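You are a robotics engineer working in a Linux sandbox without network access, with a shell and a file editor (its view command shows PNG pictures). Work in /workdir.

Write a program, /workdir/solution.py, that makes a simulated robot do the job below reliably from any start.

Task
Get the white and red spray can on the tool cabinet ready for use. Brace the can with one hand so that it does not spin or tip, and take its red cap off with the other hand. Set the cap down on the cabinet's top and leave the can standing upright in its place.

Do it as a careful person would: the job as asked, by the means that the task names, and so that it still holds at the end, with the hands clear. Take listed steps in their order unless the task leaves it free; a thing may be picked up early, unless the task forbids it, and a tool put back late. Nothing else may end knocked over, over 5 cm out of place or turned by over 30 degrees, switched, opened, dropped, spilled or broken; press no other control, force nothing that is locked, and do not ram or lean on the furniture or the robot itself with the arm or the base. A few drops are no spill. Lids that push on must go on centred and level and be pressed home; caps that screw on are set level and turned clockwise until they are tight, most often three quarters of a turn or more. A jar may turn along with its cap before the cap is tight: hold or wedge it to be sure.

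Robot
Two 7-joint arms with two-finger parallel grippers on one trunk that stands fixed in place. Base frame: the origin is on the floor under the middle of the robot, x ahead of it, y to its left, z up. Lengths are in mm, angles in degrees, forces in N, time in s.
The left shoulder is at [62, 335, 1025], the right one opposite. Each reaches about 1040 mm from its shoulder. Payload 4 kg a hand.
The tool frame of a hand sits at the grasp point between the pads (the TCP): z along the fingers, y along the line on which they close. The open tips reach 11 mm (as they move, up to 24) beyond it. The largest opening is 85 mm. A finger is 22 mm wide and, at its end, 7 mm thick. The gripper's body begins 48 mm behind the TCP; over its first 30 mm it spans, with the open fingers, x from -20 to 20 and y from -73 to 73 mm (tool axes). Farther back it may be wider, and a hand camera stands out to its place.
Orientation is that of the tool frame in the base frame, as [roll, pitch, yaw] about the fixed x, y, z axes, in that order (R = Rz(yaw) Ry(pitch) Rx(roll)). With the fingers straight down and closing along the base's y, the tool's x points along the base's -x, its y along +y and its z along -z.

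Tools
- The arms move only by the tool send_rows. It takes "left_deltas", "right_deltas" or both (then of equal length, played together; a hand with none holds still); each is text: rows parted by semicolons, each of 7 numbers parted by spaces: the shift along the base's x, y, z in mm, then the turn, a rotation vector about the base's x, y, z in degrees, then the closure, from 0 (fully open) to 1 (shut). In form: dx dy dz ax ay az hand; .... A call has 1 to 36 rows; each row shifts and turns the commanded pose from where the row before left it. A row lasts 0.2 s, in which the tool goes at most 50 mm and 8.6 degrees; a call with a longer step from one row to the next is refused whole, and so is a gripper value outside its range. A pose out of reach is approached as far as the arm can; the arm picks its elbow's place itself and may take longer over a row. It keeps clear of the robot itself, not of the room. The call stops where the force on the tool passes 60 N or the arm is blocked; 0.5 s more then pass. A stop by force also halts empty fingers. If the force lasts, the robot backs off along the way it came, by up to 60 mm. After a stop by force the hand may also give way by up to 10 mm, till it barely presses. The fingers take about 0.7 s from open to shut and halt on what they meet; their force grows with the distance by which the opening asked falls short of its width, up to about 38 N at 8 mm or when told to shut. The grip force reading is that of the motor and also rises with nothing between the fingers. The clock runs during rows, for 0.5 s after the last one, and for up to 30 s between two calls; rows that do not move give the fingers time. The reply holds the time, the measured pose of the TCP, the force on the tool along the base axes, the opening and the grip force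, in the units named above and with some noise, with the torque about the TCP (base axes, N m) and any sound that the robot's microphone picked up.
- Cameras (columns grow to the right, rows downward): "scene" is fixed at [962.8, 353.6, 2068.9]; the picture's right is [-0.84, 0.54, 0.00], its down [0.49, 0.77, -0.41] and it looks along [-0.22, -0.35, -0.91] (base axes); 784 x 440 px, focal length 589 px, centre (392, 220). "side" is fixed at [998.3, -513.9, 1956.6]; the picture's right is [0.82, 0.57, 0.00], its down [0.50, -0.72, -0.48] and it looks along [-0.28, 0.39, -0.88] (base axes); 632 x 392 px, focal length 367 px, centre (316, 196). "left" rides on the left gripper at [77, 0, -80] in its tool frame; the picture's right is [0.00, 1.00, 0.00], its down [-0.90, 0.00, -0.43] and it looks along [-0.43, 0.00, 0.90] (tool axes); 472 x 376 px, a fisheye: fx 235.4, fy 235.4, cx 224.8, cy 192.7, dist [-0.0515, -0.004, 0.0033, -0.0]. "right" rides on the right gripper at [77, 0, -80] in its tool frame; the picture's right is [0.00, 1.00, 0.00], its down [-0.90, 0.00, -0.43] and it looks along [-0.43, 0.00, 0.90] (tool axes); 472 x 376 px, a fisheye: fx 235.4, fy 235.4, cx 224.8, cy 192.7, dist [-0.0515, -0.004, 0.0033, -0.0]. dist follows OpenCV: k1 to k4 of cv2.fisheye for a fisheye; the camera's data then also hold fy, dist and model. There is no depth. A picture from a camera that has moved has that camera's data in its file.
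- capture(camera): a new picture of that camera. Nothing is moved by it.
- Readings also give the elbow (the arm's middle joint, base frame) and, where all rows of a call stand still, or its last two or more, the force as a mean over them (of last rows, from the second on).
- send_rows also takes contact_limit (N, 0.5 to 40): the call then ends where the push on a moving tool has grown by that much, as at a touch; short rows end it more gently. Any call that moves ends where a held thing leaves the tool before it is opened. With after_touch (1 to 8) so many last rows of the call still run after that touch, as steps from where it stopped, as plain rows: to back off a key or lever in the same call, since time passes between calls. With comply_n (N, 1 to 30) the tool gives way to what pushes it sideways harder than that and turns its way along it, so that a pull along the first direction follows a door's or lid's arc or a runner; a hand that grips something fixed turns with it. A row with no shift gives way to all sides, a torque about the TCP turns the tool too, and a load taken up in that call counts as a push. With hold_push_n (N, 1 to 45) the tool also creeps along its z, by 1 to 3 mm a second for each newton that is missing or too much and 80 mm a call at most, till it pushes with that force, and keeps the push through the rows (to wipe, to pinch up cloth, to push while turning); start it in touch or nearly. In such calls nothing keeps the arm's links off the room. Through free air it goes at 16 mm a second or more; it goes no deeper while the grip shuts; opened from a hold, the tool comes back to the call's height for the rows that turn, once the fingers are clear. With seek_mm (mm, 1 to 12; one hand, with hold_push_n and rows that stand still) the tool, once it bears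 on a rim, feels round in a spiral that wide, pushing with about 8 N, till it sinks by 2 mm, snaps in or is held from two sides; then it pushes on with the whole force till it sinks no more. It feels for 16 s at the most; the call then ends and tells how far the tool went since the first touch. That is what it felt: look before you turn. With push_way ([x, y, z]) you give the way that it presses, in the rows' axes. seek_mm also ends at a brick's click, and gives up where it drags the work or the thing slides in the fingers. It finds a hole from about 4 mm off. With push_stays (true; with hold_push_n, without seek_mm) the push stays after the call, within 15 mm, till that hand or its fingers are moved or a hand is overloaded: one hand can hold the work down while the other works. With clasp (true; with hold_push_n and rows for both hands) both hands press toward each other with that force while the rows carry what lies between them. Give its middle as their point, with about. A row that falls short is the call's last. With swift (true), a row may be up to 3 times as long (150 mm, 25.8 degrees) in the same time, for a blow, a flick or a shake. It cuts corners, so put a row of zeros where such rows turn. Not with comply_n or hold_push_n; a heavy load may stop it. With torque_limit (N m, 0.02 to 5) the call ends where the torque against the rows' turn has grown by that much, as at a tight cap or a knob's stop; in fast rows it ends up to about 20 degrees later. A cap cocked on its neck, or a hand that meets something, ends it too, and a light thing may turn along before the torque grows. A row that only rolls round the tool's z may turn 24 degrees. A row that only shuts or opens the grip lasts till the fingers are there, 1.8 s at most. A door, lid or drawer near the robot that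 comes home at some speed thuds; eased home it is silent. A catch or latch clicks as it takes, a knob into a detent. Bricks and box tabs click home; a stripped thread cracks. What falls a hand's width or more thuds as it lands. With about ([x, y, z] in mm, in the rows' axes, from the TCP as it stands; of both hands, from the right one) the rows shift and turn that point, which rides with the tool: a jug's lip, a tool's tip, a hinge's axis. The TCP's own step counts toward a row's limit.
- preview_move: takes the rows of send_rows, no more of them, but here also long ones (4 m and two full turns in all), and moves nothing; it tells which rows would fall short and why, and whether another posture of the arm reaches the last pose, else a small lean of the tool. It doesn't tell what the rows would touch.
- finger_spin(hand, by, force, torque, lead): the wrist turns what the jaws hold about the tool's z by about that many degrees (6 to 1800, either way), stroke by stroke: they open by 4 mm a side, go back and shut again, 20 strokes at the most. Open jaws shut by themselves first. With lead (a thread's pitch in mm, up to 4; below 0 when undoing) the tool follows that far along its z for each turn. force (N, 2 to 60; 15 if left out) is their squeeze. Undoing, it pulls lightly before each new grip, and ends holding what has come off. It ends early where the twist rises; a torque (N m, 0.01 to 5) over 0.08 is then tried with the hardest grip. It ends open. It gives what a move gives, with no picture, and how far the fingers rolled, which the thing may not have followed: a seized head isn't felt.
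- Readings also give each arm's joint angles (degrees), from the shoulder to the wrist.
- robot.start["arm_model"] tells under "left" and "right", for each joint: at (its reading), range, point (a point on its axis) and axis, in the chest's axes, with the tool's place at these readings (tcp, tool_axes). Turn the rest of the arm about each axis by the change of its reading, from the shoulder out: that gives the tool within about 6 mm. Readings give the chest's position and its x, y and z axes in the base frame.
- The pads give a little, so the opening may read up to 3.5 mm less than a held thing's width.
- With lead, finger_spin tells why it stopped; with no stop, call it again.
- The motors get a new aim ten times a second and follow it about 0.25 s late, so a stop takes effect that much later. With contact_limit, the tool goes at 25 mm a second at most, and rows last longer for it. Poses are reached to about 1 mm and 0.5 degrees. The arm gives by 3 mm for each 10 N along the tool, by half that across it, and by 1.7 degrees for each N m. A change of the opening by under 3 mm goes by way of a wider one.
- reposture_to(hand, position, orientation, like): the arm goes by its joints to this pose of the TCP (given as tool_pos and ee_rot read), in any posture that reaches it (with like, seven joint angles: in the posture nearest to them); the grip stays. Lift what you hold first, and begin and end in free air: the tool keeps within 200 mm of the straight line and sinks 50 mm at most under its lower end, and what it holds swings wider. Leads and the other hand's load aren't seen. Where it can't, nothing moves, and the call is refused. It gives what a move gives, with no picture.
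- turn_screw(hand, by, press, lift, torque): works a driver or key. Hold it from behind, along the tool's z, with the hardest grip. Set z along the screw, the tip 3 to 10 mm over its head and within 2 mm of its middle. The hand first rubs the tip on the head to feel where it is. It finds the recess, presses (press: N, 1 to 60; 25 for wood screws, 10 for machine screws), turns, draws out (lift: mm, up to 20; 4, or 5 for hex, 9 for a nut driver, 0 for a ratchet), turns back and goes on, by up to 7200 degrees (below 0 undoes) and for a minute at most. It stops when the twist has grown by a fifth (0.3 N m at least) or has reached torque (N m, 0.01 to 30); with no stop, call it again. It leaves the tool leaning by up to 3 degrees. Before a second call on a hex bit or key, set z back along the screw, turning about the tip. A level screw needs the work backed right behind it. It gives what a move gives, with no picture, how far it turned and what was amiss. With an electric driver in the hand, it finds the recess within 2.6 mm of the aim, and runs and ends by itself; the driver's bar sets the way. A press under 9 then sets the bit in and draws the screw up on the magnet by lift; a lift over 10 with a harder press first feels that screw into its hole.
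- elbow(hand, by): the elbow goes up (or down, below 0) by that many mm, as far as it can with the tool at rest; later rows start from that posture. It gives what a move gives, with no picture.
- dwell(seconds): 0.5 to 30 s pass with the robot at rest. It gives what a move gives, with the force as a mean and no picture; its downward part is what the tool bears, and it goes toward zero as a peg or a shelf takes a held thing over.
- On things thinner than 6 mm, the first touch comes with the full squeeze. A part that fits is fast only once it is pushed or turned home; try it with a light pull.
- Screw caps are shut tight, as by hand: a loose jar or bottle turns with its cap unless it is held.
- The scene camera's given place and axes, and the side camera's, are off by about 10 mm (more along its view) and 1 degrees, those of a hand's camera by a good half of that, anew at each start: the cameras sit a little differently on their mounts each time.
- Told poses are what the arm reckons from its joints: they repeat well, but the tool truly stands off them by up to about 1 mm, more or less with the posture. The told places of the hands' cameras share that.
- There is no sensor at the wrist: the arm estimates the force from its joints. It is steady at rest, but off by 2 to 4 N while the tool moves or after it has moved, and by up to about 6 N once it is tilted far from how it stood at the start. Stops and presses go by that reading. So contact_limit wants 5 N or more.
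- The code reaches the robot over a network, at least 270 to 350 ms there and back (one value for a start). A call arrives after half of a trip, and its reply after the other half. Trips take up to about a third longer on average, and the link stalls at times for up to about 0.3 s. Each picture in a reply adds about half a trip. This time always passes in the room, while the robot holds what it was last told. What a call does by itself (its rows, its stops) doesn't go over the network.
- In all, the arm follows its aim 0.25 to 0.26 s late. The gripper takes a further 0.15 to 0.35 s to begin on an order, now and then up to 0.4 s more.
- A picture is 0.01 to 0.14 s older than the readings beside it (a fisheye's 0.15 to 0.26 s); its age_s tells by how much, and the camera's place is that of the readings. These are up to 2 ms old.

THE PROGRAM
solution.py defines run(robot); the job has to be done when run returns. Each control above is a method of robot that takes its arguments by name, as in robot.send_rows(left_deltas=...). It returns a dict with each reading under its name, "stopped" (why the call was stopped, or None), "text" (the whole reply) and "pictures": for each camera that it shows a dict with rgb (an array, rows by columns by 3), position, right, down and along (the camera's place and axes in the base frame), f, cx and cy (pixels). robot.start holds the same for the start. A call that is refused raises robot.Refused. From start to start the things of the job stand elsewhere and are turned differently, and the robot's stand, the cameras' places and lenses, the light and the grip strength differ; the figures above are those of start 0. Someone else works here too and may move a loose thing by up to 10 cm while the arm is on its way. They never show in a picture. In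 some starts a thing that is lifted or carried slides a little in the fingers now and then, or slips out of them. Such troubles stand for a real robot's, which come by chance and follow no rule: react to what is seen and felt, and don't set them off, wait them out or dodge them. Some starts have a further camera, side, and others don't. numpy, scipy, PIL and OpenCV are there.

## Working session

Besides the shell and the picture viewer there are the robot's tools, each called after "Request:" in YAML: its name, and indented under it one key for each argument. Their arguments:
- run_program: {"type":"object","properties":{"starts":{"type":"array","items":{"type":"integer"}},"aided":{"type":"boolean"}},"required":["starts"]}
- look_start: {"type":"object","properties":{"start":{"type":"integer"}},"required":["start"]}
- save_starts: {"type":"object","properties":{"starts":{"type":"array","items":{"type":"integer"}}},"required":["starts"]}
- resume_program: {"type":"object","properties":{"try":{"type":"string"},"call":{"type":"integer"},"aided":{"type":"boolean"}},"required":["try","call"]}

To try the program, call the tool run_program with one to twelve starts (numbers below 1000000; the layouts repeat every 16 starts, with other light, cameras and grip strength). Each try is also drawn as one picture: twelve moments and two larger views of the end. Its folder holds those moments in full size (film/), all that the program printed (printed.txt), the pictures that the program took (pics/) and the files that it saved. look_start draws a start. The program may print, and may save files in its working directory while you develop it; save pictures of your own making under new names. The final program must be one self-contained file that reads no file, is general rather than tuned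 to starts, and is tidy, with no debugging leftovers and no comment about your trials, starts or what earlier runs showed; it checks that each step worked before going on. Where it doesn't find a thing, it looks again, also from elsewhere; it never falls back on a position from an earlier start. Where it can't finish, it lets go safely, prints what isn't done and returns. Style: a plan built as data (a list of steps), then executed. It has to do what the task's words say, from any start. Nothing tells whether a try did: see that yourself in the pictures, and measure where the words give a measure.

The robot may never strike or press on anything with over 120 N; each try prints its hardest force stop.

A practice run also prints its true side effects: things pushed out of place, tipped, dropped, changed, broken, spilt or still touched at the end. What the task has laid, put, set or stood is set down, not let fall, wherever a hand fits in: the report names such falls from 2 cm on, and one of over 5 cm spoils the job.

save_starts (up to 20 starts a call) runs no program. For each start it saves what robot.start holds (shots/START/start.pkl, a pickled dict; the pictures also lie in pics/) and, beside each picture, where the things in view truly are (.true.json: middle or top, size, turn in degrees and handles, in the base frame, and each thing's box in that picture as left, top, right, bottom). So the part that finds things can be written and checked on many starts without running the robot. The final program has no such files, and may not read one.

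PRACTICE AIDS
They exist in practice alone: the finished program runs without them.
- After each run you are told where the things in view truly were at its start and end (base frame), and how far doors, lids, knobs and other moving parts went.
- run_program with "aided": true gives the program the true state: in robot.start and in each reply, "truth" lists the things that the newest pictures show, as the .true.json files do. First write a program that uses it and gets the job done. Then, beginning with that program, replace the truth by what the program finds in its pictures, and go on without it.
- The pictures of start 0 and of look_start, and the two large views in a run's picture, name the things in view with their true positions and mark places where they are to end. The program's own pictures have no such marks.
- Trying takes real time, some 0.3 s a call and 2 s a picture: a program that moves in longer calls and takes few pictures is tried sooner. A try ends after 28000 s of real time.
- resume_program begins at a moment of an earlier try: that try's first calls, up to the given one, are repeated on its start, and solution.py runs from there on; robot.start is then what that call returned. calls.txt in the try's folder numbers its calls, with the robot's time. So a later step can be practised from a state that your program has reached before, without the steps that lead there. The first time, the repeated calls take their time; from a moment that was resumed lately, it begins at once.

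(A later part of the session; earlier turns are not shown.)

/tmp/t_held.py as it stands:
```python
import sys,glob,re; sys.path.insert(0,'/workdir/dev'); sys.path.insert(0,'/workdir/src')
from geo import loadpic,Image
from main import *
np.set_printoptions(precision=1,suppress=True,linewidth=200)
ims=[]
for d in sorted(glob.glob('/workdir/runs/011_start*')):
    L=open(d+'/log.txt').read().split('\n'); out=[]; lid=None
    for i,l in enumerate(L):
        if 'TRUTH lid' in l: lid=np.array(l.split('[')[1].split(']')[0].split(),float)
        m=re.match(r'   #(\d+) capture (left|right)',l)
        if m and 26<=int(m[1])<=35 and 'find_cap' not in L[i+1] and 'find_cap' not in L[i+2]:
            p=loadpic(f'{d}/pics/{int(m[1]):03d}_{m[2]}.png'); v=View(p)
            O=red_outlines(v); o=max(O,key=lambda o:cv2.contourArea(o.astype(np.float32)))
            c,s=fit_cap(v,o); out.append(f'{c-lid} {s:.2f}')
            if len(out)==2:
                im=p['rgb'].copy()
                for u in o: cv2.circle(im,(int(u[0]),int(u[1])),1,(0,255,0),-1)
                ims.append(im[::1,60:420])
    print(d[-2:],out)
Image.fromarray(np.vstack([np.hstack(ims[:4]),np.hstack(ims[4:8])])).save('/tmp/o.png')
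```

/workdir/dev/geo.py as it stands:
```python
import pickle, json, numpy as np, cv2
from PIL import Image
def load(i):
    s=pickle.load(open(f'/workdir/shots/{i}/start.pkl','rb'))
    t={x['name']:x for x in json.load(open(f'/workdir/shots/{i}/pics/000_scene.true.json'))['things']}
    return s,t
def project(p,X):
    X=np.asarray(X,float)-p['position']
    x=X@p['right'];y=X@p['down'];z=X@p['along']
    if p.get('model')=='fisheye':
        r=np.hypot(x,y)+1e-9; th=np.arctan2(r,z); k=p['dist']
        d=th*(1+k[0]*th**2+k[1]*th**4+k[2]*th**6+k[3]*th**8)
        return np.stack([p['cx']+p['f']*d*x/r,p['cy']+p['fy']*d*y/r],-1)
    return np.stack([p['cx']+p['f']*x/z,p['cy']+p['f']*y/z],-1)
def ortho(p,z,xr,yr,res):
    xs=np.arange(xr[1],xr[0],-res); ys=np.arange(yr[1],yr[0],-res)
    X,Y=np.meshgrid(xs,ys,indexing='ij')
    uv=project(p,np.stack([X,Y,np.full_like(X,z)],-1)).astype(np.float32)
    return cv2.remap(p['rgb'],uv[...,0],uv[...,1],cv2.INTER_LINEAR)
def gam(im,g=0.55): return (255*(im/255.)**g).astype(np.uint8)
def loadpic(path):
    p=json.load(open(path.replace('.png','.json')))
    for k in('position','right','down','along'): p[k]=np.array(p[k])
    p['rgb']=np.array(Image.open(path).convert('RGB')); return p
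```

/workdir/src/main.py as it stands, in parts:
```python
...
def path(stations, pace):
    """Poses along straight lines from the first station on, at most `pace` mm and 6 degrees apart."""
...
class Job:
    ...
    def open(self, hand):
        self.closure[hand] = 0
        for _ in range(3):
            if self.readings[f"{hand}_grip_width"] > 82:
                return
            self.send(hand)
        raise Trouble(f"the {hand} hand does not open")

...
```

View /tmp/o.png

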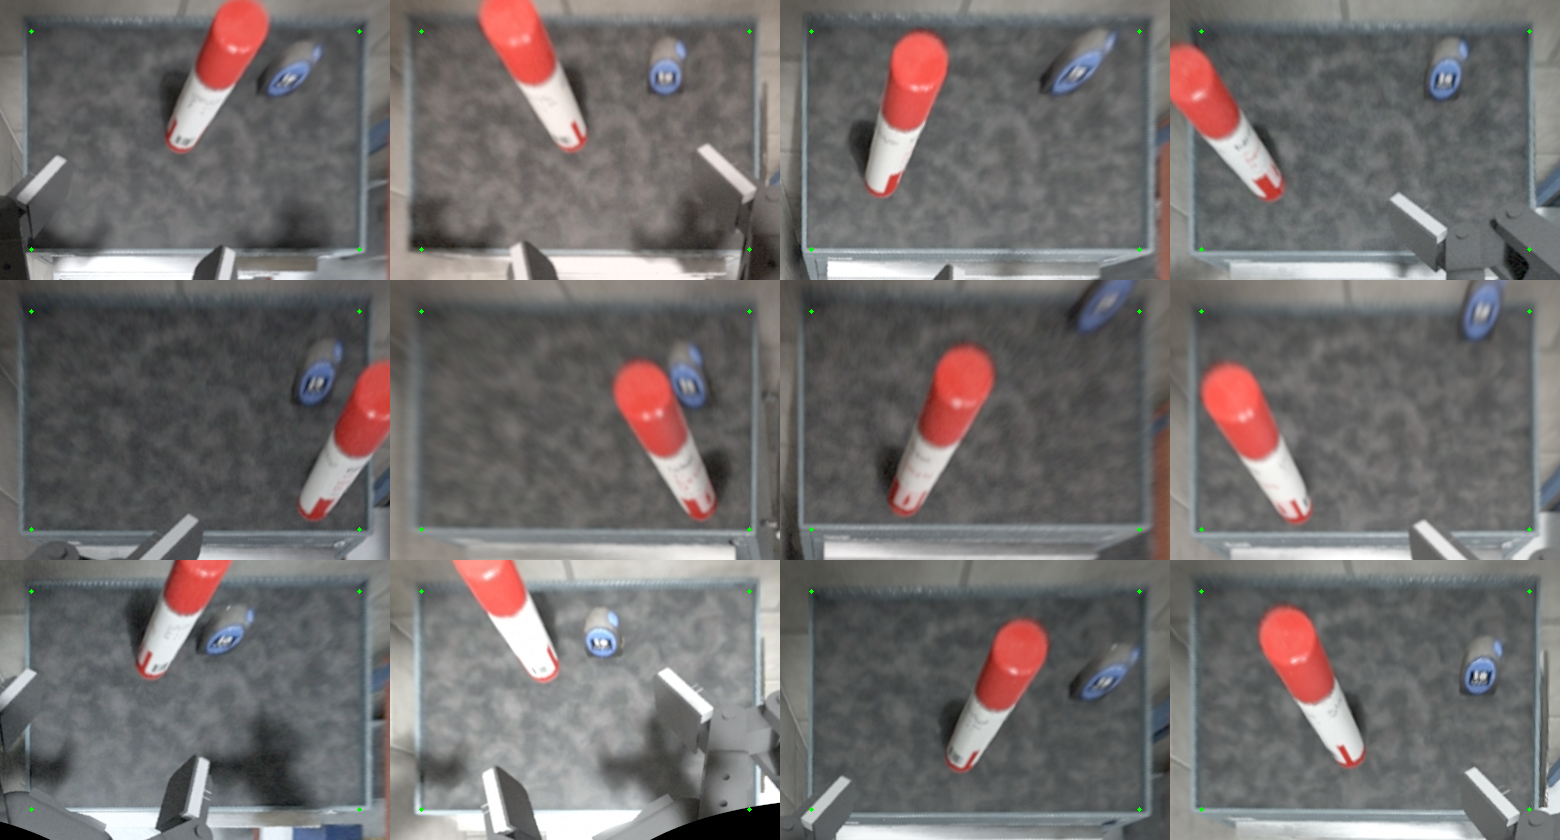

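```bash
cd /workdir && ls runs/011_start33/pics/*.png | xargs -n1 basename | tr '\n' ' '; sed -i 's|out=\[\]; lid=None|out=[]; lid=None; F=[f for f in sorted(glob.glob(d+"/pics/*.png")) if "/000_" not in f]; n=-1|; s|        m=re.match|        n+=" capture " in l\n        m=re.match|; s|loadpic(f.{d}/pics/{int(m\[1\]):03d}_{m\[2\]}.png.)|loadpic(F[n])|' /tmp/t_held.py && python3 /tmp/t_held.py
```

```text
000_left.png 000_right.png 000_scene.png 000_side.png 001_scene.png 007_left.png 010_left.png 012_left.png 015_right.png 017_right.png 020_right.png 022_right.png 025_right.png 028_left.png 032_left.png 036_left.png 039_left.png 045_left.png 055_left.png 056_right.png 33 ['[ 0.5 -1.1 -7. ] 0.72', '[ 1.3 -1.6 -7.1] 0.64', '[ 0.3 -1.8 -7. ] 0.66']
34 ['[-1.4  7.  -9.9] 0.63', '[ -0.1   7.1 -10.6] 0.56', '[ -2.3   7.5 -10.6] 0.51']
35 ['[-0.2  0.8 -8.9] 0.65', '[ 0.1  1.2 -8.4] 0.72', '[  4.7   3.7 -20.5] 0.27']
36 ['[-4.4  0.8  3.8] 0.82', '[-4.4  1.   3.9] 0.81']
38 ['[  0.5 -10.7  -7.1] 0.61', '[  0.5 -10.5  -6.7] 0.58', '[  0.1 -11.   -6.8] 0.52']
39 ['[0.7 1.3 0.6] 0.74', '[0.9 1.6 0.8] 0.65', '[1.  1.  0.7] 0.71']
40 ['[ 0.8 -2.3 -1.9] 0.75', '[ 0.8 -2.1 -2.1] 0.77', '[ 1.2 -2.5 -1.8] 0.75']
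41 ['[ 0.1 -0.8 -9.9] 0.69', '[  0.2  -1.  -10.7] 0.64', '[  0.5  -0.2 -10.5] 0.65']
43 ['[ 4.9  4.6 -4.3] 0.60', '[ 5.4  4.2 -4.6] 0.55', '[ 4.8  4.2 -4.9] 0.44']
44 ['[-2.8  6.5 -1.5] 0.56', '[-3.3  6.4 -1.6] 0.62', '[-3.3  6.7 -0.7] 0.65']
45 ['[1.7 4.  0.1] 0.54', '[ 2.3  4.8 -0.4] 0.62', '[2.  4.9 0.5] 0.55']
46 ['[ 4.8 -2.4 -8.2] 0.66', '[ 5.9 -2.9 -8.9] 0.55', '[ 5.5 -2.6 -8.5] 0.67']
```

View /tmp/o.png

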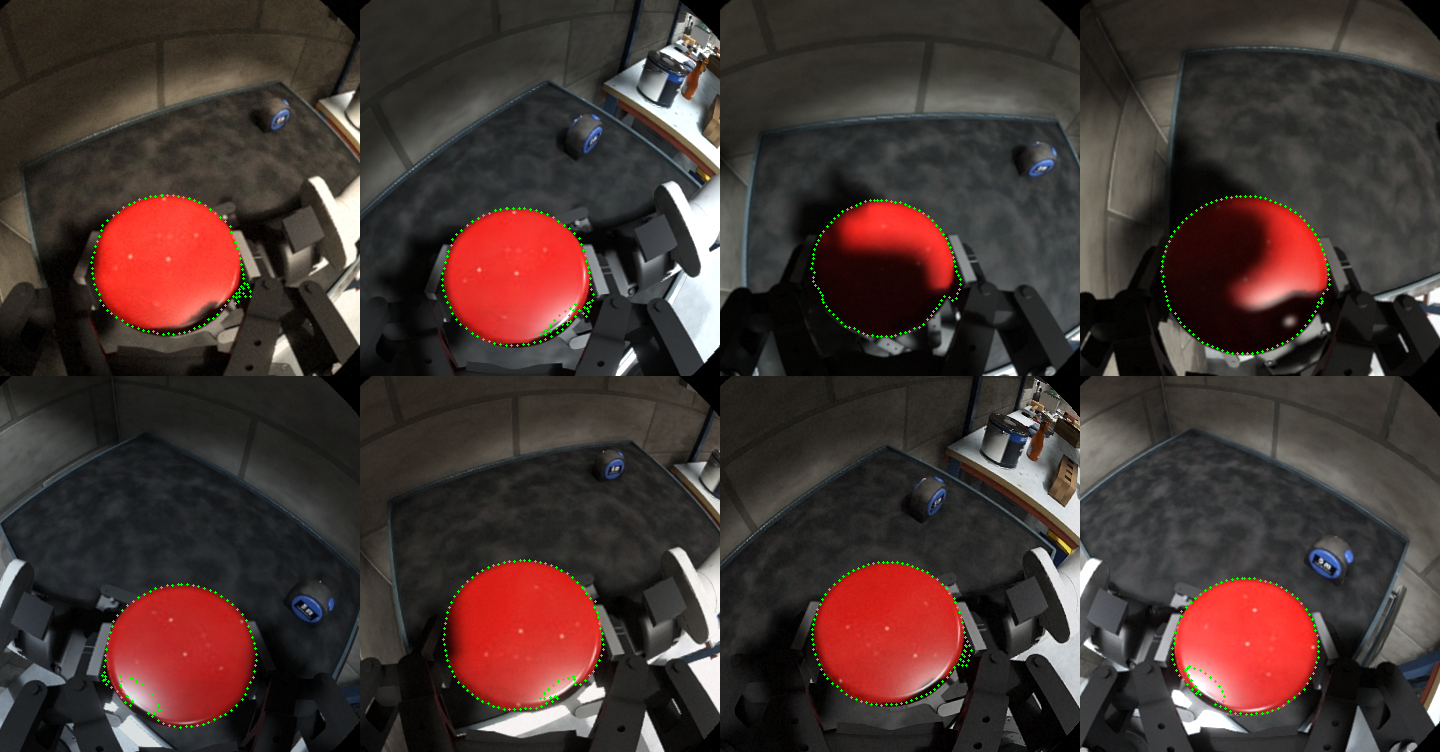

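```bash
cd /workdir && python3 - <<'EOF'
import sys; sys.path.insert(0,'dev')
from geo import *
import glob
# all true things near the cabinet, relative to the top's middle
seen={}
for i in range(76):
    s,t=load(i); m=np.array(t['tool cabinet top']['top'])
    for f in glob.glob(f'shots/{i}/pics/*.true.json'):
        for x in json.load(open(f))['things']:
            c=np.array(x.get('centre',x.get('top',[0,0,0])))
            if x['name'] not in('penetrating oil can','lid','tape measure'): seen.setdefault(x['name'],set()).add((*(c-m*[1,1,0]).round(-1).astype(int).tolist(),str(x.get('size'))))
for k,v in seen.items(): print(k,list(v)[:3])
ims=[]
for i in (11,9):
  for j in range(i,76,16):
    s,t=load(j)
    if 'side' in s['pictures']: ims.append(gam(s['pictures']['side']['rgb'],.7)); break
Image.fromarray(np.hstack([cv2.resize(im,(760,470)) for im in ims])).save('/tmp/o.png')
EOF
```

```text
tool cabinet top [(0, 0, 960, '[656.0, 436.0]')]
```

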